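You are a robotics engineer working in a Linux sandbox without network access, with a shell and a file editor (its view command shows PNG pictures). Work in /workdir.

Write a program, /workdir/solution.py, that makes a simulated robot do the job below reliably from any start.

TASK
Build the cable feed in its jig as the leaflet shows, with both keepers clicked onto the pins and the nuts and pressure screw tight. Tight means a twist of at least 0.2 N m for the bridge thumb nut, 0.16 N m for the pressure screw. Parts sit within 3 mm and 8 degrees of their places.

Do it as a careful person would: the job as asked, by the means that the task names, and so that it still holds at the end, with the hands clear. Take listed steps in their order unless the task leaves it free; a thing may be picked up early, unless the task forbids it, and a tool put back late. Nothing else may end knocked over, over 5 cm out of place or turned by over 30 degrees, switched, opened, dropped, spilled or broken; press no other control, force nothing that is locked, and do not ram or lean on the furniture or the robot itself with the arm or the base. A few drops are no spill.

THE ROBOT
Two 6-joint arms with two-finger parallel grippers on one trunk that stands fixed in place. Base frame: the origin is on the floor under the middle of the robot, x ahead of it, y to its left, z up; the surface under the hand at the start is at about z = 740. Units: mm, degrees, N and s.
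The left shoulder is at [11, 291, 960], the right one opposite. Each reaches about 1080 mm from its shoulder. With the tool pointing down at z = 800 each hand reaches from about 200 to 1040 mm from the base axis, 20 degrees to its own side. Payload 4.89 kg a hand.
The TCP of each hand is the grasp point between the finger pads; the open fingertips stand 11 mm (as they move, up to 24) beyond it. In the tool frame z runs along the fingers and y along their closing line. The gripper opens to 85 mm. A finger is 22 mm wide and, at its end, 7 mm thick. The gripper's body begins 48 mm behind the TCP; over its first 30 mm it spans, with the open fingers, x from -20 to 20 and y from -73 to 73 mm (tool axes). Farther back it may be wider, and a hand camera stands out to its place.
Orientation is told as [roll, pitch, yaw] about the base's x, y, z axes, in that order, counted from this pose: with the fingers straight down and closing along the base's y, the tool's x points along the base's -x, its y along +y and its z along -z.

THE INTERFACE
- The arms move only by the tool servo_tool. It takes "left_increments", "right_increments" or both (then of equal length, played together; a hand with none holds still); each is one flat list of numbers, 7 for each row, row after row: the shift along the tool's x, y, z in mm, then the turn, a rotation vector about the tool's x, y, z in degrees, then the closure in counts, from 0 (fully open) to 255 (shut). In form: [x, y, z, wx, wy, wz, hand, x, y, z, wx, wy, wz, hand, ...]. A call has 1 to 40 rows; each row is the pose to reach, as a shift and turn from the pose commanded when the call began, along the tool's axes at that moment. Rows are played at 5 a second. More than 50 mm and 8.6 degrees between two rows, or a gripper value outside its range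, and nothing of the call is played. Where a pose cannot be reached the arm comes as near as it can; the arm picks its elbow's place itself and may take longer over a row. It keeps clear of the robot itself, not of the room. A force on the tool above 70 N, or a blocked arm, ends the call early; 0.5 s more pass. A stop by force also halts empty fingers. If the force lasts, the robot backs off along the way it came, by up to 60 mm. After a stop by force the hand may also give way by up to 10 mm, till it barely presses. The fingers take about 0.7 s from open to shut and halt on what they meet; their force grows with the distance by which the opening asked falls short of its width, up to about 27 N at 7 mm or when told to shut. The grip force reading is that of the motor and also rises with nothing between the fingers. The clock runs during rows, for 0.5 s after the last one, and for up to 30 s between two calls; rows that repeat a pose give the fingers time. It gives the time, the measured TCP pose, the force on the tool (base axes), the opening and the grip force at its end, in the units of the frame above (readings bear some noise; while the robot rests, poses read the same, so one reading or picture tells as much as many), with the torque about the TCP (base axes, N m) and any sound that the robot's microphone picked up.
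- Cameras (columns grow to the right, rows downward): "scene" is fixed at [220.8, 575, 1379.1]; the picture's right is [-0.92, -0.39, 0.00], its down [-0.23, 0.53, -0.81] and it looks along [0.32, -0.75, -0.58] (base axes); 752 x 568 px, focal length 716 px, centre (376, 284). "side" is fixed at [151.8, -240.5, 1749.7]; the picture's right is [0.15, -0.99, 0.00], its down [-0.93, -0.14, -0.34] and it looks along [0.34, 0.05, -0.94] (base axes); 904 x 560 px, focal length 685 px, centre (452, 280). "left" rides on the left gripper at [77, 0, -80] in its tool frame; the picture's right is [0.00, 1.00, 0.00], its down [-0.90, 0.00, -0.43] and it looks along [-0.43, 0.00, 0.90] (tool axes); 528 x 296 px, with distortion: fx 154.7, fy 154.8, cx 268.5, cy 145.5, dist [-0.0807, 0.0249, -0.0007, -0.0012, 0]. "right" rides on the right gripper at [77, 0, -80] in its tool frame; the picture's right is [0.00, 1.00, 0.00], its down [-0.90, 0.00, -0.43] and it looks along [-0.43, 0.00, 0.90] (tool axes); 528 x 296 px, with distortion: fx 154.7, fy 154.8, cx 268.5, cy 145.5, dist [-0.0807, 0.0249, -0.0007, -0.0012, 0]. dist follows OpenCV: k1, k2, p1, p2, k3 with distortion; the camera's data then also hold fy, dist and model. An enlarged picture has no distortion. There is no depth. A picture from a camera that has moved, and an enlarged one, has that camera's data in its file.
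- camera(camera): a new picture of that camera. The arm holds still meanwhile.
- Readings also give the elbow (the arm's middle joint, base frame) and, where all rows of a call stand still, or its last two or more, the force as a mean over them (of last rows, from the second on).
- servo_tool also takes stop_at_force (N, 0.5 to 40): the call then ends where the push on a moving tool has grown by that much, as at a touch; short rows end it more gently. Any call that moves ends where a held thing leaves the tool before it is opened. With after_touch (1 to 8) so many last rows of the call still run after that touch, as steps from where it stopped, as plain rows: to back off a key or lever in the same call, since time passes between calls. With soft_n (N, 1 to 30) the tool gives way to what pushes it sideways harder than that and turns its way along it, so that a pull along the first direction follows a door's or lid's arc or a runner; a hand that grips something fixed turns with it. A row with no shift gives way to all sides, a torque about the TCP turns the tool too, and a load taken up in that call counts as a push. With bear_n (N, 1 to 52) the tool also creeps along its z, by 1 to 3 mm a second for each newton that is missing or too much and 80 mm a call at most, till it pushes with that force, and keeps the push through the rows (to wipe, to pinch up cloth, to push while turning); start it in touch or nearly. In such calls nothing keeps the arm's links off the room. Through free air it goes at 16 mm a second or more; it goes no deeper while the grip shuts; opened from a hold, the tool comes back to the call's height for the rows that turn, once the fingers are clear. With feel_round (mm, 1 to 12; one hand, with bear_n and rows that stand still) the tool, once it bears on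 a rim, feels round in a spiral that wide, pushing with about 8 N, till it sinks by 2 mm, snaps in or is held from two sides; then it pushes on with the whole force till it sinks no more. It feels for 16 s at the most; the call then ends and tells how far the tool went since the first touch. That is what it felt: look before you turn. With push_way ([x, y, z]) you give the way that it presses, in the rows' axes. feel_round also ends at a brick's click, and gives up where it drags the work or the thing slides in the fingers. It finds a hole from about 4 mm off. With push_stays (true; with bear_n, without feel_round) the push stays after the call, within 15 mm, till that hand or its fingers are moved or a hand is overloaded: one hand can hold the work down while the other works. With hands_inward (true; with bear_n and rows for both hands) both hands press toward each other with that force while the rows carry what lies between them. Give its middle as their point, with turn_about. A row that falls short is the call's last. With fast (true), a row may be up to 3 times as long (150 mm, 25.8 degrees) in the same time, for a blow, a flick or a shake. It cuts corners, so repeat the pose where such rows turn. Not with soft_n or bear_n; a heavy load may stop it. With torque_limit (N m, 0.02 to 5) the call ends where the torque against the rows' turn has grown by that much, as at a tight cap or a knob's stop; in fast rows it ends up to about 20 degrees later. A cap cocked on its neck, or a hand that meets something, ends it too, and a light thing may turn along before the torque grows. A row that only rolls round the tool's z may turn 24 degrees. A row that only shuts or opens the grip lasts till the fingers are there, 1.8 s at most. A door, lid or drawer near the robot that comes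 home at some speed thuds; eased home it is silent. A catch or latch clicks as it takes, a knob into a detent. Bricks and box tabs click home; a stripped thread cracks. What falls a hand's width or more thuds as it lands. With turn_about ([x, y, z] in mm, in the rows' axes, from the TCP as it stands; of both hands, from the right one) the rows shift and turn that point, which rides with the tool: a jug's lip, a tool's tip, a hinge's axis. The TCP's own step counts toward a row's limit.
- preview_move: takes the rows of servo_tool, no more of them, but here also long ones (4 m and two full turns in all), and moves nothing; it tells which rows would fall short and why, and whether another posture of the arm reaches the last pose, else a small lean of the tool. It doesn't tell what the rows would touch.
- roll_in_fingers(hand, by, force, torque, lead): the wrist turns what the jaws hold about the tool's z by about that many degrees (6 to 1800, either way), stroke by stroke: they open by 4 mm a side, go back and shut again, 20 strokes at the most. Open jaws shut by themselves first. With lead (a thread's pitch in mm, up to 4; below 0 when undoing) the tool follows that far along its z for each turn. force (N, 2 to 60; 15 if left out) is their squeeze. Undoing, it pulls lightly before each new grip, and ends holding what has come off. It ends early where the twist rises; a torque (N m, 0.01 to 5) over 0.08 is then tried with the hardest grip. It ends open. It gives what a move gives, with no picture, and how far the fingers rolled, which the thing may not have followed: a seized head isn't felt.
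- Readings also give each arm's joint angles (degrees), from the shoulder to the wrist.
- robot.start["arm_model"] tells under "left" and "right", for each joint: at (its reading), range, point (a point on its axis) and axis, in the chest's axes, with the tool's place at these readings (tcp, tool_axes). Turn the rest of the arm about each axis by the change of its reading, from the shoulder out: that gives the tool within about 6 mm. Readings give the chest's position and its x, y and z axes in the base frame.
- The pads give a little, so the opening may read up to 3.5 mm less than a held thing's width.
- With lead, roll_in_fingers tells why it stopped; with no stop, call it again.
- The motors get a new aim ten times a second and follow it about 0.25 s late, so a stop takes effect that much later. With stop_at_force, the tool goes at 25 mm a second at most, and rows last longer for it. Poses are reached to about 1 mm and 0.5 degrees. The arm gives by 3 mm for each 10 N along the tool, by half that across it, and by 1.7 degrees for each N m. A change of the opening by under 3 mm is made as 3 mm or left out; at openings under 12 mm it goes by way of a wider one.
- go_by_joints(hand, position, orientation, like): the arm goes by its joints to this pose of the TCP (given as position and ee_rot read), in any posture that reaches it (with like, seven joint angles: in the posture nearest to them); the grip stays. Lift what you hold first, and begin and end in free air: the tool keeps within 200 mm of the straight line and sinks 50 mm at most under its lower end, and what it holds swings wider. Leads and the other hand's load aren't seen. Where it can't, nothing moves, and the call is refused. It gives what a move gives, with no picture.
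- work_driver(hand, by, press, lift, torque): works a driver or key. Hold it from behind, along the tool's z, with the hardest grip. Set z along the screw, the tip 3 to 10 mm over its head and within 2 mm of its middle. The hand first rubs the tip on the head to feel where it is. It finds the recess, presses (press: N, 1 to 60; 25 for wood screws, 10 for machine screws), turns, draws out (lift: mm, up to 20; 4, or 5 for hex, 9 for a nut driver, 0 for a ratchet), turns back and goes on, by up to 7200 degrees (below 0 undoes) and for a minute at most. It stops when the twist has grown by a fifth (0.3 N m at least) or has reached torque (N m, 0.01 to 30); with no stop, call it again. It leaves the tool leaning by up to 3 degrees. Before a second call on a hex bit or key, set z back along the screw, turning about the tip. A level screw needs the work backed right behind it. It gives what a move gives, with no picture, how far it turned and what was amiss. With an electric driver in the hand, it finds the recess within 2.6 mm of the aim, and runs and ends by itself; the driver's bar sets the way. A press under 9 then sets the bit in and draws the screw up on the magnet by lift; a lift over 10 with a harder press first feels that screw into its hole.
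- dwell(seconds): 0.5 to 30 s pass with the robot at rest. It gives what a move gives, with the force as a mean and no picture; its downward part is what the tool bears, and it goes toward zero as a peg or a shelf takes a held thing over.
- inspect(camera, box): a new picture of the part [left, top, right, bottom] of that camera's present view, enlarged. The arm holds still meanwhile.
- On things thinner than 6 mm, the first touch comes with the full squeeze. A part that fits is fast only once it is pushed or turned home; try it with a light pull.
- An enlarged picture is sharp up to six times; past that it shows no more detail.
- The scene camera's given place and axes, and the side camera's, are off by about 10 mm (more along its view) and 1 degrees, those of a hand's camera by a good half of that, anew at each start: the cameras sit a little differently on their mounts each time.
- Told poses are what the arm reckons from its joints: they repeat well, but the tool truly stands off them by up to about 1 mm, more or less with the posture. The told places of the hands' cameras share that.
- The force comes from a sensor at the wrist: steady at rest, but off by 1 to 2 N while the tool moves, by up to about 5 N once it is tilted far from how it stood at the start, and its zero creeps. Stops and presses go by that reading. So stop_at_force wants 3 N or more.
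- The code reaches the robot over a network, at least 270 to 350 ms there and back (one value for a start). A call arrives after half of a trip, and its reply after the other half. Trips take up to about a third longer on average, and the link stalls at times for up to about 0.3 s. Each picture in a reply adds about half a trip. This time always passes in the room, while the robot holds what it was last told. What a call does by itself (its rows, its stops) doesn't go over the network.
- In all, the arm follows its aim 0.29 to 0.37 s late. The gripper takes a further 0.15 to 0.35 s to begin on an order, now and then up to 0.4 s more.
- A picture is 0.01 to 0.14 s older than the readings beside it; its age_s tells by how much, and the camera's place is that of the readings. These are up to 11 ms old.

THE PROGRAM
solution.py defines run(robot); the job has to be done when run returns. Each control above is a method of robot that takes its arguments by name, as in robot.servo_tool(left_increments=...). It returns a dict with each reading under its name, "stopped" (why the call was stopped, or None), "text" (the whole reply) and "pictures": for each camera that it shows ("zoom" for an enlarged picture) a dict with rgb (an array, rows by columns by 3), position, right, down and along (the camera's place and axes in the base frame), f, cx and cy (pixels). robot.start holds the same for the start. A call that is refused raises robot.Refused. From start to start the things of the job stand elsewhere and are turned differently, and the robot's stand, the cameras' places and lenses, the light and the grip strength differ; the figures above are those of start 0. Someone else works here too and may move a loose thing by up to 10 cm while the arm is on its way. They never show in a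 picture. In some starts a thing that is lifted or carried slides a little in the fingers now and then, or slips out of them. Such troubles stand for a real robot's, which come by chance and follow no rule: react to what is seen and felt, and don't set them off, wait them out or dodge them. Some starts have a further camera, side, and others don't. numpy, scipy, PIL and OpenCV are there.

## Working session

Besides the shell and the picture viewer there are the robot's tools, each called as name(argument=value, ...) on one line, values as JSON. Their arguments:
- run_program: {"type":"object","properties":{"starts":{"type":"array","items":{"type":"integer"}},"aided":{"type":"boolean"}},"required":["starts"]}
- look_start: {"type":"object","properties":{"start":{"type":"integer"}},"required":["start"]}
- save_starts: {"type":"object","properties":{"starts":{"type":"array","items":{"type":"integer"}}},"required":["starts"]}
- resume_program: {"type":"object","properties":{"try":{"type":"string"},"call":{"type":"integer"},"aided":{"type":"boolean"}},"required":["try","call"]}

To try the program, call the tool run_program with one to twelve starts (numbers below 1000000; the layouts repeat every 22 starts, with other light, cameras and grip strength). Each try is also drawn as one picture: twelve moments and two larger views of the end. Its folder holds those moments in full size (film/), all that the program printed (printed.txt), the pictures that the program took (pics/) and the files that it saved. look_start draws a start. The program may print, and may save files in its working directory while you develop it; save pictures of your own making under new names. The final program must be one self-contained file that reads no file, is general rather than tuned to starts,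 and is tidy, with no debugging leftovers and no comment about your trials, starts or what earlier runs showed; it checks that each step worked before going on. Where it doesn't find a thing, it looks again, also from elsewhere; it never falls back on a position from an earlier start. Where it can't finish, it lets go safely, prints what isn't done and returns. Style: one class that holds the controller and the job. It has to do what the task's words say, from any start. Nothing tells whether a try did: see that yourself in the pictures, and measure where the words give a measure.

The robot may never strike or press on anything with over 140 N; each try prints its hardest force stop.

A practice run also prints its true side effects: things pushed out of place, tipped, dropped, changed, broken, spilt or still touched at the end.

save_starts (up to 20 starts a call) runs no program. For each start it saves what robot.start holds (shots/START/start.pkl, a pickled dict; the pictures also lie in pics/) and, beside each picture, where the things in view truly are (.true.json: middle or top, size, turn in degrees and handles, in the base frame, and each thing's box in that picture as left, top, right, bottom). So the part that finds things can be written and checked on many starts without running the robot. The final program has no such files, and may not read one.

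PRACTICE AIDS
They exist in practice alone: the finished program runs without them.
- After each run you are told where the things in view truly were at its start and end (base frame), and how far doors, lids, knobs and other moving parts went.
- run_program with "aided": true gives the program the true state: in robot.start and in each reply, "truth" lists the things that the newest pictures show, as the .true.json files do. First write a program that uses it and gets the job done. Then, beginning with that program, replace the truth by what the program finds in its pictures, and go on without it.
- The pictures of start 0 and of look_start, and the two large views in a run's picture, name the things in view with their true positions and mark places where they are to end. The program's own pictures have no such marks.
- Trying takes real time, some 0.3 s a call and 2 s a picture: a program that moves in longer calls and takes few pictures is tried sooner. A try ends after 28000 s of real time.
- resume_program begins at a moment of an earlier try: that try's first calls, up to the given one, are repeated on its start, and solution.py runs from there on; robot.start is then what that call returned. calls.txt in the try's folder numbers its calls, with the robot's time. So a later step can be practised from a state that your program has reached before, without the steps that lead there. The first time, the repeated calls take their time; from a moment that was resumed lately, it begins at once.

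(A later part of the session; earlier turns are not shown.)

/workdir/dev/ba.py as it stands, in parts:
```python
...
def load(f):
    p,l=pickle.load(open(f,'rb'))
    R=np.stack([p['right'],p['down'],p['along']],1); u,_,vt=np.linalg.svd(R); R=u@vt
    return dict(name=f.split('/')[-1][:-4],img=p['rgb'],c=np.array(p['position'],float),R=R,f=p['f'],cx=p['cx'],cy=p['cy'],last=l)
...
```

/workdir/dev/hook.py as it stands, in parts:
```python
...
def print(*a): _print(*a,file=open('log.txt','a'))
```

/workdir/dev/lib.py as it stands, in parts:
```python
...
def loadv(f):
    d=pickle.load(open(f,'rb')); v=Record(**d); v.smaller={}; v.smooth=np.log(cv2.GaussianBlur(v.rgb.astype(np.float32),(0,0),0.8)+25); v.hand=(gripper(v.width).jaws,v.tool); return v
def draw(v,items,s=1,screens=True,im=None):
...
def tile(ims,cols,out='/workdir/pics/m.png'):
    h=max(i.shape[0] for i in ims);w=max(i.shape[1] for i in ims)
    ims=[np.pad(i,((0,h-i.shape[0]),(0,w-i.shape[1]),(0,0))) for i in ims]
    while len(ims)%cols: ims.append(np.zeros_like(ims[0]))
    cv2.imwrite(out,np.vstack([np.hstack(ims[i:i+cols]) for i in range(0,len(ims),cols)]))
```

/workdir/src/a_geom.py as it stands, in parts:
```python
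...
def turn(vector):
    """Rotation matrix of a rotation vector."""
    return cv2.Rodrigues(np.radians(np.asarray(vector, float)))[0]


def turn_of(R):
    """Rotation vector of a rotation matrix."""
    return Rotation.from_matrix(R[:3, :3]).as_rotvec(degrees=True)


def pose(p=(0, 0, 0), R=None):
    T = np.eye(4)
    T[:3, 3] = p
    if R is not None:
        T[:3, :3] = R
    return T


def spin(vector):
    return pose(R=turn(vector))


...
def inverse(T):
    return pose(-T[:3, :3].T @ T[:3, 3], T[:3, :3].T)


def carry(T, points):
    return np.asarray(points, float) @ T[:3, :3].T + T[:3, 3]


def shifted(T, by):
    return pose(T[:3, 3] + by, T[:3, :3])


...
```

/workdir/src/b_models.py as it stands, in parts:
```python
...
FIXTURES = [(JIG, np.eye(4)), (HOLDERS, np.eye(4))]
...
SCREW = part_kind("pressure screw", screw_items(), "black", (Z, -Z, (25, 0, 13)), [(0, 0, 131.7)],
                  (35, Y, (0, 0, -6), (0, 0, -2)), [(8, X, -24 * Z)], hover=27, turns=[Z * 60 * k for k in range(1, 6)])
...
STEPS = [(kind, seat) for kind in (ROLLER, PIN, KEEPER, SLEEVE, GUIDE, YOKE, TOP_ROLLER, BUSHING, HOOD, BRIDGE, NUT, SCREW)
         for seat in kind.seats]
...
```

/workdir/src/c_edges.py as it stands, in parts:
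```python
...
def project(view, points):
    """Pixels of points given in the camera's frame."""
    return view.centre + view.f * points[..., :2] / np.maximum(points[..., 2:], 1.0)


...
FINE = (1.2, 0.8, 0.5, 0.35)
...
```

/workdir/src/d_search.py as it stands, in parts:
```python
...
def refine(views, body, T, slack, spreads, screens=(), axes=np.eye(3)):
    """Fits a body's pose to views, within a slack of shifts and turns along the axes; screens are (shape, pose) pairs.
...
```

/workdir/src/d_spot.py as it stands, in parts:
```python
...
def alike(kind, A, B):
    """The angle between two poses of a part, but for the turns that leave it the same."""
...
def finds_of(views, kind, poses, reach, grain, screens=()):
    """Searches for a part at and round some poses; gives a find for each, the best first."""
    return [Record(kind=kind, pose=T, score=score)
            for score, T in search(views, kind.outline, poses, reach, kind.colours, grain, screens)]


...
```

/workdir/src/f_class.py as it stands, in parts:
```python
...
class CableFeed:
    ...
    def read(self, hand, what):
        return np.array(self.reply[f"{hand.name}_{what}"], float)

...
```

```bash
cd /workdir && cat src/d_search.py src/d_spot.py src/e_plan.py
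```

```text
# ---------------------------------------------------------------- searching pictures for shapes

def coarse(view, point, grain):
    """The view shrunk to about `grain` mm a pixel at a point, with a map of its edges for each of eight normals."""
    shrink = max(1.0, grain * view.f / carry(inverse(view.eye), point)[2])
    width = 24 * round(view.size[0] / shrink / 24)
    if width not in view.smaller:
        k = width / view.size[0]
        rgb = cv2.resize(view.rgb, None, fx=k, fy=k, interpolation=cv2.INTER_AREA).astype(np.float32)
        down, right = np.gradient(np.log(cv2.GaussianBlur(rgb, (0, 0), 0.6) + 25), axis=(0, 1))
        maps = []
        for t in np.arange(8) * np.pi / 8:
            c, s = np.cos(t), np.sin(t)
            slope = np.linalg.norm(right * c + down * s, axis=2)
            step = np.round(np.array([s, c]) * 1.2).astype(int)
            crest = (slope >= np.roll(slope, step, (0, 1))) & (slope > np.roll(slope, -step, (0, 1)))
            slope = crest * np.maximum(slope - np.linalg.norm(down * c - right * s, axis=2), 0)
            strength = (slope ** 2 / (slope ** 2 + EDGE_SLOPE ** 2)).astype(np.float32)
            maps.append(np.minimum(3 * cv2.GaussianBlur(strength, (0, 0), 1.2), 1)
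                        - 2 * cv2.GaussianBlur(strength, (0, 0), 6))
        view.smaller[width] = Record(rgb=rgb, eye=view.eye, f=view.f * k, centre=(view.centre + 0.5) * k - 0.5,
                                     size=np.array(rgb.shape[1::-1]), edges=np.array(maps),
                                     colours=colour_names(rgb, view.wood))
    return view.smaller[width]


def rays(view, pixels):
    """Directions, in the camera's frame, of the rays through pixels."""
    return np.concatenate([(pixels - view.centre) / view.f, np.ones_like(pixels[..., :1])], -1)


def stencil(view, body, T, screens):
    """Where to read a view's maps for a body at a pose: map numbers, pixels, weights and a score to begin with.

    Maps 0 to 7 hold edges; map 8 holds the body's colour, which counts for it inside its outline and against it outside.
    """
    _, pixels, normals, length = seen_edges(view, body, T, screens)
    if len(pixels) < 8:
        return None
    layers = np.round(np.arctan2(normals[:, 1], normals[:, 0]) * 8 / np.pi).astype(int) % 8
    beside = np.vstack([pixels + 2.2 * normals, pixels - 2.2 * normals])
    back = inverse(T)
    inside = np.isfinite(entry(body, back[:3, 3], rays(view, beside) @ back[:3, :3].T, 0))
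    shares = np.where(inside, 1 / max(inside.sum(), 1), -1 / max((~inside).sum(), 1))
    plenty = (length.sum() / body.usual) ** 0.6
    return (np.r_[layers, np.full(len(beside), 8)], np.vstack([pixels, beside]),
            np.r_[plenty * length / length.sum(), COLOUR_WEIGHT * shares], 0.2 * (1 - plenty))


def search(views, body, poses, reach, colours=(), grain=1.0, screens=()):
    """Slides each pose level by up to `reach` and scores it on the views; gives (score, pose) pairs, the best first."""
    steps = np.arange(-int(reach / grain / 1.5), int(reach / grain / 1.5) + 1) * grain * 1.5
    shifts = np.stack(np.meshgrid(steps, steps, [0]), -1).reshape(-1, 3)
    scores = np.zeros((len(poses), len(shifts)))
    for view in views:
        view = coarse(view, poses[0][:3, 3], grain)
        colour = np.isin(view.colours, colours)
        border = int(3 * reach / grain) + 8
        maps = np.pad(np.concatenate([view.edges, colour[None]], dtype=np.float32), ((0, 0), (border, border), (border, border)))
        strides = np.array([1, maps.shape[2]])
        back = inverse(view.eye)
        hiding = [(screen, back @ place) for screen, place in screens]
        for score, T in zip(scores, poses):
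            marks = stencil(view, body, back @ T, hiding)
            if marks:
                layers, pixels, weights, base = marks
                moves = project(view, carry(back, T[:3, 3] + shifts)) - project(view, carry(back, T[:3, 3]))
                moves = np.clip(np.round(moves), 4 - border, border - 4).astype(int) @ strides
                spots = layers * maps[0].size + (np.round(pixels).astype(int) + border) @ strides
                score += (base + maps.ravel()[moves[:, None] + spots] @ weights) / len(views)
    found = [(score.max(), shifted(T, shifts[score.argmax()])) for score, T in zip(scores, poses)]
    return sorted(found, key=lambda pair: -pair[0])


def refine(views, body, T, slack, spreads, screens=(), axes=np.eye(3)):
    """Fits a body's pose to views, within a slack of shifts and turns along the axes; screens are (shape, pose) pairs.

    Gives the pose and the share of the body's edges that was found.
    """
    def moved(x):
        return pose(T[:3, 3] + axes @ x[:3], turn(axes @ x[3:]) @ T[:3, :3])

    backs = [inverse(view.eye) for view in views]
    hiding = [[(screen, back @ place) for screen, place in [*screens, view.hand]] for view, back in zip(views, backs)]
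    x, found, _ = fit_edges(views, body, lambda x: [back @ moved(x) for back in backs], np.zeros(6), slack, spreads, hiding)
    return moved(x), found


def from_above(view, xs, ys, z):
    """The view's colours laid on a level grid (rows along x), and where the view shows the grid at all."""
    points = np.stack(np.broadcast_arrays(xs[:, None], ys, z), -1)
    ahead = carry(inverse(view.eye), points)
    pixels = project(view, ahead)
    shown = (ahead[..., 2] > 1) & (pixels >= 0).all(-1) & (pixels <= view.size - 1).all(-1)
    return pixels, shown


def chroma(rgb):
    """Redness, blueness and brightness, as logarithms."""
    logs = np.log(np.asarray(rgb, np.float32) + 6)
    return np.stack([logs[..., 0] - logs[..., 1], logs[..., 2] - logs[..., 1], logs.mean(-1)], -1)


COLOUR_WEIGHT = 0.6
SHADES = {"wood": [(0, 0), (0.05, -0.08), (0.1, -0.14)], "mat": [(-0.35, 0.13), (-0.27, 0.08), (-0.16, 0.02)],
          "grey": [(-0.17, 0.3), (-0.1, 0.2)], "red": [(0.8, 0.05), (0.4, 0.15), (0.9, -0.2)],
          "copper": [(0.25, -0.3), (0.35, -0.5), (0.48, -0.65)], "blue": [(-0.7, 0.85), (-0.4, 0.65)],
          "yellow": [(0.05, -0.38), (0.13, -0.6), (0.22, -0.9)]}


def colour_names(rgb, wood):
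    """The name of each pixel's colour, judged against the board's wood."""
    colours = chroma(cv2.GaussianBlur(rgb, (0, 0), 0.6)) - wood
    names, shades = zip(*[(name, shade) for name, listed in SHADES.items() for shade in listed])
    named = np.array(names)[((colours[..., None, :2] - np.float32(shades)) ** 2).sum(-1).argmin(-1)]
    return np.where((named == "grey") & (colours[..., 2] < -0.55), "black", named)


def find_board(view):
    """The pose of the jig's frame, from the wooden board that stands out warm against the mat; None if it does not show."""
    cell, (x0, x1, y0, y1) = 4.0, BOARD
    below = view.eye[:3, 3] + view.eye[:3, 2] * (BOARD_HEIGHT - view.eye[2, 3]) / view.eye[2, 2]
    xs, ys = np.arange(-400, 401, cell), np.arange(-600, 601, cell)
    inner = np.ones((int((x1 - x0) / cell), int((y1 - y0) / cell)), np.float32)
    rim = 1 - np.pad(inner, 6)
    kernel = np.pad(inner, 6) / inner.sum() - rim / rim.sum()
    best = None
    for yaw in range(-24, 25, 3):
        frame = pose(below, turn(Z * yaw))
        pixels, shown = from_above(Record(**{**vars(view), "eye": inverse(frame) @ view.eye}), xs, ys, 0)
        colours = sample(chroma(view.rgb), pixels)
        warmth = colours[..., 0] - 0.5 * colours[..., 1]
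        warmth = np.where(shown & (warmth < 0.6), np.clip(warmth, -0.15, 0.3), 0).astype(np.float32)
        scores = cv2.filter2D(warmth, -1, kernel, borderType=cv2.BORDER_CONSTANT)
        i, j = np.unravel_index(scores.argmax(), scores.shape)
        if best is None or scores[i, j] > best.score:
            within = (np.abs(xs - xs[i]) < 110)[:, None] & (np.abs(ys - ys[j]) < 300) & shown
            best = Record(score=scores[i, j], wood=np.median(colours[within], 0),
                          pose=frame @ pose((xs[i] - (x0 + x1) / 2, ys[j] - (y0 + y1) / 2, 0)))
    return best if best.score > 0.12 else None


# ---------------------------------------------------------------- recognising loose parts

def ground(x, y):
    """The height of the board or the table."""
    return np.where((x > BOARD[0]) & (x < BOARD[1]) & (y > BOARD[2]) & (y < BOARD[3]), 0.0, TABLE_Z)


def alike(kind, A, B):
    """The angle between two poses of a part, but for the turns that leave it the same."""
    relative = A[:3, :3].T @ B[:3, :3]
    twins = kind.twins[:, :3, :3]
    if kind.axis is None:
        return np.degrees(np.arccos(np.clip((np.einsum("nij,ij->n", twins, relative).max() - 1) / 2, -1, 1)))
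    return np.degrees(np.arccos(np.clip((twins @ kind.axis @ (relative @ kind.axis)).max(), -1, 1)))


def resting_poses(kind):
    """The ways in which a part can lie on a level surface at the origin."""
    if not hasattr(kind, "lying"):
        kind.lying, step = [], 180 / np.ceil(kind.radius / 1.9)
        for up, yaw in itertools.product(kind.rests, np.arange(0, 360, step)):
            T = pose(R=turn(Z * yaw) @ swing(up, Z))
            if all(alike(kind, T, other) > 0.4 * step for other in kind.lying):
                kind.lying.append(shifted(T, -Z * carry(T, kind.body.skin)[:, 2].min()))
    return kind.lying


def float_of(kind, T):
    """How high a part at a pose stands over the ground."""
    points = carry(T, kind.body.skin)
    return (points[:, 2] - ground(points[:, 0], points[:, 1])).min()


def put_down(kind, T):
    """A seen pose, set exactly on the ground or in its holder if it nearly rests there."""
    R = T[:3, :3]
    if kind.axis is not None:
        axis = R @ kind.axis
        level = unit(np.cross(Z, axis + 1e-6 * X))
        R = np.roll(np.column_stack([axis, level, np.cross(axis, level)]), kind.axis.argmax(), 1)
    for home in kind.homes:
        if gap(home, T)[0] < 5 and alike(kind, home, T) < 14:
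            return pose((*T[:2, 3], home[2, 3]))
    up = max((R @ twin[:3, :3] @ unit(rest) for twin in kind.twins for rest in kind.rests), key=lambda up: up[2])
    T = pose(T[:3, 3], swing(up, Z) @ R if angle(up, Z) < 8 else R)
    return shifted(T, -Z * float_of(kind, T)) if abs(float_of(kind, T)) < 3 else T


def likeliest(finds):
    return max(finds, key=lambda find: find.score)


def finds_of(views, kind, poses, reach, grain, screens=()):
    """Searches for a part at and round some poses; gives a find for each, the best first."""
    return [Record(kind=kind, pose=T, score=score)
            for score, T in search(views, kind.outline, poses, reach, kind.colours, grain, screens)]


def settle(views, find, grain, screens=FIXTURES):
    """Fits a find that is nearly right to the edges in the views."""
    T, _ = refine(views, find.kind.body, find.pose, [8, 8, 8, 15, 15, 15], grain * np.array([3, 2, 1.5, 1]), screens)
    return finds_of(views, find.kind, [T], 0, grain, screens)[0]


def climb(views, find, grain):
    """Tilts, turns and lifts a find for as long as that makes it score better."""
    twist = min(12, 300 / find.kind.radius)
    for _ in range(6):
        T = find.pose
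        tries = [pose(T[:3, 3], turn(a * axis) @ T[:3, :3]) for axis in (X * 9, Y * 9, Z * twist / 2) for a in SIDES]
        tries += [shifted(T, a * Z * rise) for a in SIDES for rise in (3, 8)]
        better = finds_of(views, find.kind, tries, 4 * grain, grain)[0]
        if better.score < find.score + 0.005:
            break
        find = better
    return likeliest([find, settle(views, find, grain)])


def recognise(views, kind, spot, reach, grain, hints=()):
    """The likeliest find of a part that lies near a spot; hints are poses worth trying."""
    poses = [shifted(T, (*spot, ground(*spot))) for T in resting_poses(kind)]
    for outward in (X, -X, Y, -Y):
        if ground(*(spot + kind.radius * outward[:2])) < ground(*(spot - kind.radius * outward[:2])):
            poses += [shifted(T, (*spot, TABLE_Z - ground(*spot))) for T in resting_poses(kind)]
            for T, tilt in itertools.product(resting_poses(kind), (12, 24, 36)):
                T = pose((*spot, 0), turn(np.cross(Z, outward) * tilt) @ T[:3, :3])
                poses.append(shifted(T, -Z * float_of(kind, T)))
    leads = []
    for find in finds_of(views, kind, poses, reach, grain):
        if len(leads) < 3 and all(alike(kind, find.pose, other.pose) > 25 for other in leads):
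            leads.append(find)
    if leads[0].score > 0.35:
        leads = [climb(views, find, grain) for find in leads]
    for hint in [*hints, *kind.homes]:
        if np.linalg.norm(hint[:2, 3] - spot) < reach + 10:
            leads.append(settle(views, finds_of(views, kind, [hint], 5, grain, FIXTURES)[0], grain))
            leads[-1].score += 0.08
    return likeliest(leads)


def polish(views, find):
    """Fits a find closely to near views; the part is taken to rest squarely unless the views say otherwise."""
    kind = find.kind
    T, found = refine(views, kind.body, find.pose, [3, 3, 3, 8, 8, 8], FINE, FIXTURES)
    for tilt in (X * 9, X * -9, Y * 9, Y * -9) * (found < 0.75):
        start = pose(find.pose[:3, 3], turn(tilt) @ find.pose[:3, :3])
        T, found = max((T, found), refine(views, kind.body, start, [6, 6, 6, 12, 12, 12], (4, 3, 2, *FINE), FIXTURES),
                       key=lambda fit: fit[1])
    rested, kept = refine(views, kind.body, put_down(kind, T), [3, 3, 0.4, 0.3, 0.3, 5], (2, *FINE), FIXTURES)
    return Record(kind=kind, pose=put_down(kind, rested) if kept > found - 0.08 else T, score=find.score, found=found)


def silhouette(view, body, T):
    """The pixels of a view that a body covers."""
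    mask = np.zeros(view.size[::-1], np.uint8)
    boxes = list(zip(body.low, body.high))
    for radius, centre, axis, half in body.rods:
        boxes.append([centre + a * np.where(np.eye(3)[axis], half, 0.9 * radius) for a in SIDES])
    for low, high in boxes:
        corners = carry(inverse(view.eye) @ T, list(itertools.product(*zip(low, high))))
        if corners[:, 2].min() > 10:
            cv2.fillConvexPoly(mask, cv2.convexHull(np.round(project(view, corners)).astype(np.int32)), 1)
    return mask


def disc(size):
    return cv2.getStructuringElement(cv2.MORPH_ELLIPSE, (int(size) | 1, int(size) | 1))


CELL = 3.0
GRID_X, GRID_Y = np.arange(-270, 301, CELL), np.arange(-480, 481, CELL)


def erase(views, body, T, colours):
    """Strikes a known thing's colours out of the survey views."""
    for view in views:
        view.free &= (cv2.dilate(silhouette(view, body, T), disc(5)) == 0) | ~np.isin(view.colours, colours)


def gather(views, masks, height, unseen=0.0):
    """The mean of the views' masks on the grid, at a height over the ground."""
    total, count = 0, 0
    for view, mask in zip(views, masks):
        pixels, shown = from_above(view, GRID_X, GRID_Y, ground(GRID_X[:, None], GRID_Y) + height)
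        shown &= sample(view.hidden, pixels) == 0
        total, count = total + shown * sample(mask.astype(np.float32), pixels), count + shown
    return np.where(count > 0, total / np.maximum(count, 1), unseen)


def keep_out(views):
    """The cells of the grid that are taken by large things beside the board, or lie beyond the table."""
    taken = gather(views, [~np.isin(view.colours, ("wood", "mat")) for view in views], 0, 1.0) > 0.5
    taken = (taken & (ground(GRID_X[:, None], GRID_Y) < 0)).astype(np.uint8)
    taken = binary_fill_holes(cv2.morphologyEx(taken, cv2.MORPH_CLOSE, disc(3))).astype(np.uint8)
    return cv2.morphologyEx(taken, cv2.MORPH_OPEN, disc(54 / CELL))


def on_table(taken):
    return taken * (GRID_X[:, None] > -190)


def leads_for(views, kind, taken, most):
    """Spots where the views show patches of a part's colours that nothing else explains."""
    heat = gather(views, [np.isin(view.colours, kind.colours) & view.free for view in views], 12).astype(np.float32)
    barred = (cv2.dilate(taken, disc(3)) > 0) | (cv2.blur(heat * on_table(taken), (13, 13)) > 0.06)
    heat = cv2.GaussianBlur(heat * ~barred, (0, 0), 0.35 * kind.radius / CELL)
    peaks = np.argwhere((heat == cv2.dilate(heat, disc(1.2 * kind.radius / CELL))) & (heat > 0.06))
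    peaks = peaks[np.argsort(-heat[tuple(peaks.T)])[:most]]
    return [np.array([GRID_X[i], GRID_Y[j]]) for i, j in peaks]


def best_views(views, spot, radius):
    """The three views that show a spot most directly."""
    def awkwardness(view):
        point = np.array([*spot, 10.0])
        ahead = carry(inverse(view.eye), point)
        pixel, room = project(view, ahead), min(radius, 30) * view.f / ahead[2]
        inside = (pixel > room).all() and (pixel < view.size - room).all()
        back = inverse(view.hand[1])
        clear = open_to(view.hand[0], carry(back, [point]), carry(back, view.eye[:3, 3]), 2)[0]
        return angle(view.eye[:3, 3] - point, Z) + 100 * (not (inside and clear))

    ranked = sorted(views, key=awkwardness)
    return ranked[:1] + [view for view in ranked[1:3] if awkwardness(view) < 100]


def overlap(a, b):
    """Whether two finds claim the same room."""
    return (gap(a.pose, b.pose)[0] < 12
            or clearance(carry(a.pose, a.kind.body.skin[::5]), [(b.kind.body, b.pose)]) < -4)


def take_stock(views, wanted, fitted):
    """Finds the wanted kinds of loose parts in survey views; gives them and the cells that large things take."""
    smalls = [coarse(view, view.point, 1.0) for view in views]
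    for small, view in zip(smalls, views):
        small.hidden = cv2.dilate(silhouette(small, *view.hand), disc(5))
        small.free = small.hidden == 0
    erase(smalls, JIG, np.eye(4), ("grey", "black", "red"))
    erase(smalls, HOLDERS, np.eye(4), ("grey",))
    for part in fitted:
        erase(smalls, part.kind.body, part.pose, part.kind.colours + ["grey", "black"])
    taken = keep_out(smalls)
    parts = []
    for group in LOOKALIKES:
        missing = [kind for kind in wanted if any(kind is other for other in group)]
        kinds = [kind for kind in group if any(kind is other for other in missing)]
        if not kinds:
            continue
        spots = [home[:2, 3] for kind in kinds for home in kind.homes]
        spots += [spot for spot in leads_for(smalls, kinds[0], taken, len(missing) + 2)
                  if all(np.linalg.norm(spot - home) > 9 for home in spots)]
        readings = [{kind.name: recognise(best_views(views, spot, kind.radius), kind, spot, 8 + 0.35 * kind.radius, 1.2)
                     for kind in kinds} for spot in spots]
        things, table = list(parts), []
        for reading in sorted(readings, key=lambda reading: -likeliest(reading.values()).score):
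            print("   ", [(f.kind.name, f.pose[:3, 3].round(), round(f.score, 2)) for f in reading.values()]) if VERBOSE else 0  # DEV
            if not any(overlap(likeliest(reading.values()), thing) for thing in things):
                things.append(likeliest(reading.values()))
                table.append([reading[kind.name] for kind in missing])
        scores = np.reshape([[find.score for find in row] for row in table], (-1, len(missing)))
        for i, j in zip(*linear_sum_assignment(np.maximum(scores, 0.6), maximize=True)):
            if scores[i, j] > 0.6:
                parts.append(table[i][j])
                parts[-1].pose = put_down(missing[j], parts[-1].pose)
                erase(smalls, missing[j].body, table[i][j].pose, missing[j].colours + ["grey", "black"])
    return parts, taken
VERBOSE = False  # DEV


# ---------------------------------------------------------------- planning grips and ways

TRAVEL_Z = 160.0
STAND_OFF = 45.0


def upright(tips, yaw=0.0):
    """The pose of the open tool that points down with its fingertips at a point."""
    return pose(np.array(tips) + finger_reach(85) * Z, turn(Z * yaw) @ DOWN)


def backed(T, by):
    """A tool pose drawn back along the fingers."""
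    return T @ pose(-by * Z)


def attitude(T):
    """A tool pose as position, lean and yaw, so that poses can be blended."""
    lean = swing(-Z, T[:3, 2])
    level = lean.T @ T[:3, :3] @ DOWN
    return np.r_[T[:3, 3], turn_of(lean), np.degrees(np.arctan2(level[1, 0], level[0, 0]))]


def between(A, B, stride, twist=8.0):
    """Poses from A to B, at most a stride and a twist apart."""
    a, b = attitude(A), attitude(B)
    n = int(max(np.linalg.norm(b[:3] - a[:3]) / stride, (np.linalg.norm(b[3:6] - a[3:6]) + abs(b[6] - a[6])) / twist)) + 1
    return [pose(x[:3], turn(x[3:6]) @ turn(Z * x[6]) @ DOWN) for x in np.linspace(a, b, n + 1)[1:]]


def leans_and_yaws(poses):
    """How far each of many tool poses leans, and how far it is turned about the vertical."""
    level = poses[:, :3, :3] @ DOWN
    yaws = np.arctan2(level[:, 1, 0] - level[:, 0, 1], level[:, 0, 0] + level[:, 1, 1])
    return np.degrees(np.arccos(np.clip(level[:, 2, 2], -1, 1))), np.degrees(yaws)


def spun_like(kind, T, like):
    """A part's pose, turned about the part's own axis of symmetry to be as near as it can to another."""
    if kind.axis is None:
        return T
    return pose(T[:3, 3], swing(like[:3, :3] @ kind.axis, T[:3, :3] @ kind.axis) @ like[:3, :3])


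def heights_of(taken):
    """How high the large things beside the board may rise over each cell of the grid."""
    depth = CELL * cv2.distanceTransform(on_table(taken).astype(np.uint8), cv2.DIST_L2, 5)
    return TABLE_Z + np.where(depth > 0, np.minimum(1.8 * depth + 5, 280), -20).astype(np.float32)


def height_at(heights, points):
    cells = np.round((points[:, :2] - (GRID_X[0], GRID_Y[0])) / CELL).astype(int)
    return heights[tuple(np.clip(cells, 0, np.array(heights.shape) - 1).T)]


def room_for(T, width, obstacles, heights):
    """The least distance of the hand, at a pose and an opening, from the things round it."""
    points = carry(T, gripper(round(width)).skin)
    return min(clearance(points, obstacles, 6.0), 0.5 * (points[:, 2] - height_at(heights, points)).min() + 1)


def receptions(kind, grip, width):
    """The ways in which a second hand can take a part that the first holds with this grip, the easiest first.

    Yields its hold and its pose in the first hand's frame.
    """
    options = [(hold, grip @ twin @ hold.tool) for hold in kind.holds for twin in kind.twins]
    options = [(hold, T) for hold, T in options if angle(T[:3, 2], Z) > 70]
    shut, open_ = ([(gripper(round(width + play)), np.eye(4))] for play in (0, 9))
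    for hold, T in sorted(options, key=lambda option: option[0].cost + angle(option[1][:3, 2], Z) / 15)[:60]:
        coming, holding = gripper(round(hold.width + 10)).skin, gripper(round(hold.width)).skin
        if (all(clearance(carry(backed(T, by), coming), shut, 4) > 2 for by in (0, 12, 30))
                and all(clearance(carry(pose(Z * by) @ T, holding), open_, 4) > 2 for by in (0, 12, 30))):
            yield hold, T


def plan_grasps(part, purpose, obstacles, heights):
    """The best ways of taking a part in order to "fit", "pass" or "shift" it, each a hold, a tool pose and an opening."""
    kind = part.kind
    if not hasattr(kind, "catches"):
        kind.catches = passing_holds(*kind.sites)
    holds = kind.holds if purpose == "fit" else kind.catches
    tools = (part.pose @ kind.twins[:, None] @ np.array([hold.tool for hold in holds])).reshape(-1, 4, 4)
    leans, yaws = leans_and_yaws(tools)
    costs = np.tile([hold.cost for hold in holds], len(kind.twins)) + leans / 8 + np.abs(yaws) / 60
    costs += 12 * np.abs(tools[:, 2, 1]) * (purpose != "fit")
    costs[(leans > 52) | (np.abs(yaws) > 112) | (tools[:, 2, 3] < carry(part.pose, kind.body.skin)[:, 2].min() + 12)] = np.inf
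    plans, tried = [], set()
    for i in np.argsort(costs):
        hold, T = holds[i % len(holds)], tools[i]
        if not np.isfinite(costs[i]) or len(tried) > 1500 or sum(plan.cost < costs[i] for plan in plans) > 2:
            break
        mark = (T.round(1) + 0.0).tobytes()
        if mark in tried:
            continue
        tried.add(mark)
        if not hasattr(hold, "free"):
            hold.free = clearance(carry(hold.tool, gripper(round(hold.width)).skin), [(kind.body, np.eye(4))]) > -0.7
        least = room_for(T, hold.width, obstacles, heights) if hold.free else 0
        if least < 1.5:
            continue
        cost = costs[i]
        if purpose == "pass":
            if not hasattr(hold, "onward"):
                hold.onward = next(receptions(kind, inverse(hold.tool), hold.width), None)
            if hold.onward is None:
                continue
            cost += hold.onward[0].cost / 2 + max(angle(hold.onward[1][:3, 2], Z) - 90, 0) / 5
        way = [backed(T, by) for by in (0, 10, 25)] + [shifted(backed(T, STAND_OFF), Z * by) for by in (0, 40, 100)]
        for play in (14, 8):
            room = min(least, *(room_for(step, hold.width + play, obstacles, heights) for step in way))
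            if room > 1.5:
                plans.append(Record(hold=hold, tool=T, opening=hold.width + play,
                                    cost=cost + 2 * max(4 - room, 0) + (14 - play) / 4))
    return sorted(plans, key=lambda plan: plan.cost)


def free_spot(kind, obstacles, heights, side):
    """A spot on the ground with room for a part and the hand, as near to the board's end on one side as may be."""
    def merit(spot):
        near = spot + np.array([[0, 0, 8], [0, 0, 40], [0, 0, 100]])
        rim = spot + (kind.radius + 25) * np.array([X, -X, Y, -Y])
        if (ground(rim[:, 0], rim[:, 1]) != spot[2]).any() or height_at(heights, rim).max() > TABLE_Z:
            return -np.inf
        return clearance(near, obstacles, kind.radius + 55) - np.linalg.norm(spot - (-70, side * 200, 0)) / 30

    spots = [np.array([x, y, ground(x, y)]) for x in range(-110, 190, 15) for y in range(-420, 421, 15) if abs(y) > 90]
    return max(spots, key=merit)


def meeting(relative, toward, point):
    """The giving hand's pose at which both hands lean alike from above, the giver pointing toward a level direction."""
    down, across = unit(Z + relative[:3, 2]), unit(Z - relative[:3, 2])
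    own = np.column_stack([across, down, np.cross(across, down)])
    R = np.column_stack([toward, -Z, np.cross(toward, -Z)]) @ own.T
    return pose(point - 20 * R[:, 2], R)
```

```bash
cd /workdir && export OMP_NUM_THREADS=1 OPENBLAS_NUM_THREADS=1 && cat > dev/t_screw.py <<'E'
exec(open('/workdir/dev/lib.py').read())
run=sys.argv[1]
fs=sorted(glob.glob(f'runs/{run}/v*_18_check_seat.pkl'))[-2:]
views=[loadv(f) for f in fs]
poses=[pose((0,0,z),turn(Z*a)) for z in range(122,156,2) for a in range(0,60,5)]
f=finds_of(views,SCREW,poses,2,0.4)
for x in f[:5]: print(x.score,x.pose[:3,3],turn_of(x.pose))
T,found=refine(views,SCREW.body,f[0].pose,[2,2,3,3,3,5],(2,*FINE))
print(found,T[:3,3],turn_of(T))
tile([draw(v,[(SCREW.body,T)],1.5) for v in views],2)
E
python3 dev/t_screw.py 013_start0
```

```text
0.6250059841354484 [  0.6  -0.6 136. ] [ 0.  0. 55.]
0.5675041889267374 [  0.6  -0.6 138. ] [ 0.  0. 55.]
0.5348351923734378 [  0.6  -0.6 136. ] [ 0.  0. 50.]
0.5007292568087207 [  1.2  -1.8 134. ] [ 0.  0. 55.]
0.4807529894633538 [  1.2  -0.6 134. ] [ 0.  0. 50.]
0.6658402637606312 [  0.47  -0.47 135.88] [ 0.81  0.81 53.46]
```

View /workdir/pics/m.png

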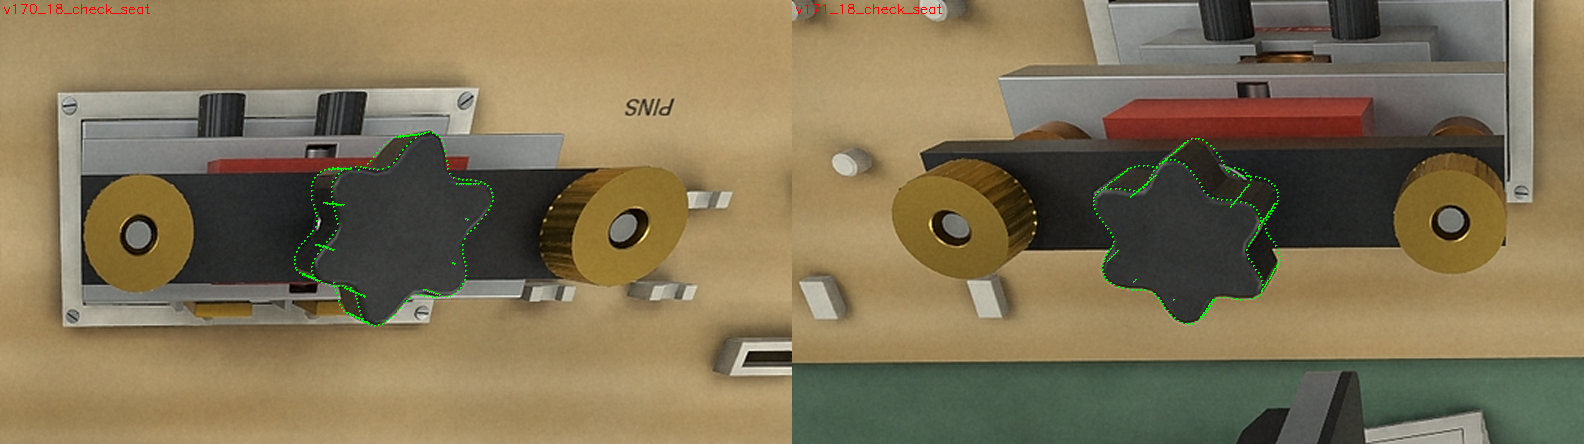

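```bash
cd /workdir && export OMP_NUM_THREADS=1 OPENBLAS_NUM_THREADS=1 && cat > dev/t_seat.py <<'E'
exec(open('/workdir/dev/lib.py').read())
def judge(views,kind,seat,screens):
    poses=[shifted(seat@spin(Z*a),-kind.way*out) for out in range(0,kind.hover,2) for a in (range(0,60,6) if kind is SCREW else (0,))]
    leads=finds_of(views,kind,poses,2,0.4,screens)
    out=[]
    for T0 in (seat,leads[0].pose):
        T,found=refine(views,kind.body,T0,[2,2,2,3,3,3],(2,*FINE),screens)
        sc=finds_of(views,kind,[T],0,0.4,screens)[0].score
        out.append(f'f{found:.2f} s{sc:.2f} {(T-seat)[:3,3].round(1)} a{alike(kind,T,seat):.1f}')
    return ' | '.join(out)
for run in sys.argv[1:]:
  for k in range(19):
    fs=sorted(glob.glob(f'runs/{run}/v*_{k:02d}_check_seat.pkl'))[-2:]
    if not fs: continue
    views=[loadv(f) for f in fs]
    kind,seat=STEPS[k]
    t=time.time()
    print(k,kind.name,'POS',judge(views,kind,seat,FIXTURES+[(a.body,b) for a,b in STEPS[:k]]),round(time.time()-t,1))
    if k<18:
        kind,seat2=STEPS[k+1]
        v=views[0]; px=[project(v,carry(inverse(v.eye),seat2[:3,3])) for v in views]
        print('      NEG',kind.name,np.round(px).tolist(),judge(views,kind,seat2,FIXTURES+[(a.body,b) for a,b in STEPS[:k+1]]))
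E
python3 dev/t_seat.py 012_start0 013_start0; python3 - <<'E'
import pickle,glob
f=glob.glob('/workdir/shots/*/start.pkl')[0]
d=pickle.load(open(f,'rb'))
print([j['range'] for j in d['arm_model']['right']['joints']] if 'joints' in d['arm_model']['right'] else d['arm_model']['right'])
E
```

```text
0 lower roller POS f0.78 s0.42 [-0.1 -0.2 -0.4] a0.5 | f0.78 s0.42 [-0.1 -0.2 -0.4] a0.5 0.3
      NEG lower roller [[104.0, 150.0], [129.0, 150.0]] f0.39 s0.24 [-0.9 -0.1  0.8] a1.3 | f0.40 s0.26 [-1.1 -0.2  1.4] a0.7
1 lower roller POS f0.77 s0.39 [-0.2  0.2 -0.7] a1.6 | f0.77 s0.38 [-0.3  0.2 -0.6] a1.5 0.4
      NEG axle pin [[407.0, 149.0], [408.0, 149.0]] f0.24 s0.38 [-0.6  0.3 -0.5] a0.4 | f0.26 s0.37 [-0.7  1.3 -0.4] a0.3
2 axle pin POS f0.77 s0.60 [ 0.2 -0.5 -0.3] a0.6 | f0.77 s0.60 [ 0.2 -0.6 -0.3] a0.5 0.5
      NEG axle pin [[145.0, 153.0], [159.0, 150.0]] f0.24 s0.35 [-0.4 -0.1 -0.2] a0.6 | f0.28 s0.36 [-0.8 -1.1  0.2] a0.4
3 axle pin POS f0.78 s0.63 [ 0.2  0.6 -0.4] a0.5 | f0.79 s0.63 [ 0.2  0.8 -0.4] a0.2 0.5
      NEG pin keeper [[361.0, 235.0], [380.0, 232.0]] f0.27 s0.16 [-0.6 -0.7 -0.1] a0.6 | f0.29 s0.16 [1.2 1.8 0.2] a0.3
4 pin keeper POS f0.82 s0.95 [0.3 0.1 0.2] a0.5 | f0.82 s0.95 [0.4 0.1 0.2] a0.5 0.3
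      NEG pin keeper [[111.0, 155.0], [125.0, 154.0]] f0.26 s0.16 [ 0.5 -0.8 -0.3] a0.6 | f0.27 s0.16 [ 0.5 -2.  -0.1] a0.4
5 pin keeper POS f0.82 s0.96 [0.1 0.5 0.3] a0.6 | f0.82 s0.96 [0.2 0.8 0.4] a0.6 0.3
      NEG spring sleeve [[549.0, 48.0], [537.0, 57.0]] f0.24 s0.15 [-0.1 -0.5 -0. ] a0.9 | f0.37 s0.22 [ 1.9 -1.3 10. ] a0.6
6 spring sleeve POS f0.88 s1.08 [0.4 0.4 0.2] a0.2 | f0.88 s1.08 [0.4 0.4 0.4] a0.2 0.5
      NEG spring sleeve [[-88.0, 155.0], [-85.0, 152.0]] f0.00 s0.00 [0. 0. 0.] a0.0 | f0.00 s0.00 [-1.8 -1.8  0. ] a0.0
7 spring sleeve POS f0.85 s1.05 [-0.3  0.9  0.2] a0.2 | f0.85 s1.06 [-0.3  0.9  0.2] a0.2 0.5
      NEG cable guide [[433.0, 211.0], [451.0, 213.0]] f0.35 s0.16 [-0.3  0.7 -0.4] a1.6 | f0.39 s0.20 [1.3 0.9 0.2] a0.6
8 cable guide POS f0.81 s0.69 [-0.   0.5  0.1] a0.7 | f0.80 s0.69 [-0.   0.6  0.2] a0.6 0.3
      NEG cable guide [[275.0, 14.0], [251.0, 25.0]] f0.47 s0.27 [-0.3 -0.  -0.8] a1.5 | f0.47 s0.27 [-0.3 -0.  -0.8] a1.5
9 cable guide POS f0.78 s0.72 [-0.3  0.5 -0.2] a0.1 | f0.77 s0.72 [-0.4  0.3 -0.4] a0.6 0.3
      NEG roller yoke [[273.0, 237.0], [255.0, 248.0]] f0.24 s0.06 [-0.3 -0.5 -0. ] a0.9 | f0.27 s0.16 [-1.9  1.  57.7] a0.7
10 roller yoke POS f0.89 s0.89 [ 0.3  0.7 -0.3] a0.1 | f0.89 s0.89 [ 0.3  0.7 -0.3] a0.1 0.9
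      NEG top roller [[257.0, 153.0], [270.0, 150.0]] f0.44 s0.23 [-0.9 -0.2  0. ] a0.8 | f0.53 s0.33 [-1.3 -1.8 12.1] a1.8
11 top roller POS f0.76 s0.37 [-0.1  0.3  0.3] a0.6 | f0.76 s0.37 [-0.1  0.3  0.3] a0.6 0.4
      NEG post bushing [[459.0, 155.0], [478.0, 152.0]] f0.13 s0.08 [-0.1  0.4 -0.3] a0.1 | f0.27 s0.13 [-1.9  1.3 17.9] a0.8
12 post bushing POS f0.83 s0.87 [0.4 0.6 0.3] a0.2 | f0.83 s0.87 [0.4 0.6 0.3] a0.2 0.4
      NEG post bushing [[-189.0, 154.0], [-188.0, 152.0]] f0.00 s0.00 [0. 0. 0.] a0.0 | f0.00 s0.00 [-1.8 -1.8  0. ] a0.0
13 post bushing POS f0.83 s0.89 [-0.7  0.2  0.3] a0.5 | f0.83 s0.89 [-0.7  0.2  0.3] a0.5 0.4
      NEG roller hood [[510.0, 160.0], [488.0, 173.0]] f0.17 s0.08 [ 0.7 -0.2  0.1] a0.3 | f0.23 s0.15 [1.1 1.7 2. ] a0.3
14 roller hood POS f0.87 s1.22 [0.7 0.6 0.3] a0.5 | f0.87 s1.22 [0.7 0.6 0.3] a0.5 0.5
      NEG feed bridge [[274.0, 161.0], [253.0, 170.0]] f0.25 s0.10 [ 0.7 -0.4  1. ] a1.0 | f0.29 s0.17 [ 0.5  0.2 32.8] a1.4
15 feed bridge POS f0.91 s1.05 [ 0.2 -0.   0.2] a0.2 | f0.91 s1.05 [ 0.2 -0.   0.2] a0.2 0.7
      NEG thumb nut [[373.0, 151.0], [370.0, 157.0]] f0.35 s0.19 [-0.2  0.1 -0.6] a0.3 | f0.35 s0.20 [-0.2  0.2 -0.6] a0.1
16 thumb nut POS f0.86 s1.17 [0.9 0.6 0.1] a0.3 | f0.86 s1.17 [0.9 0.6 0.1] a0.2 0.3
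      NEG thumb nut [[-194.0, 153.0], [-198.0, 155.0]] f0.00 s0.00 [0. 0. 0.] a0.0 | f0.00 s0.00 [-1.8 -1.8  0. ] a0.0
17 thumb nut POS f0.88 s1.19 [0.1 0.4 0.3] a0.4 | f0.88 s1.19 [0.1 0.4 0.3] a0.5 0.3
      NEG pressure screw [[497.0, 153.0], [500.0, 159.0]] f0.26 s0.20 [-0.1  0.2  0.4] a0.8 | f0.28 s0.27 [-1.9  0.3 18. ] a5.6
18 pressure screw POS f0.42 s0.36 [ 0.3 -0.4  2.3] a1.3 | f0.67 s0.67 [ 0.5 -0.5  4.2] a6.7 1.6
{'at': [15.44, 6.74, 0.0, 93.64, 100.4, 90.0, 15.44], 'range': [[-170.0, 170.0], [-95.0, 112.0], [0.0, 0.0], [2.0, 164.0], [-66.0, 273.0], [-170.0, 170.0], [-175.0, 175.0]], 'point': [[60.0, -420.0, 0.0], [23.3, -287.0, 0.0], [23.3, -287.0, 0.0], [106.2, -400.0, 422.1], [477.9, -297.3, 351.4], [444.1, -174.9, 351.4], [540.5, -148.3, 251.4]], 'axis': [[0.0, 0.0, 1.0], [-0.2662, 0.9639, 0.0], [0.0, 0.0, 0.0], [-0.2662, 0.9639, 0.0], [0.2662, -0.9639, 0.0], [-0.9639, -0.2662, -0.0002], [0.0002, 0.0001, -1.0]], 'slides': [False, False, False, False, False, False, False], 'tcp': [540.5, -148.3, 109.4], 'tool_axes': [[-1.0, -0.0001, -0.0002], [-0.0001, 1.0, 0.0001], [0.0002, 0.0001, -1.0]]}
```

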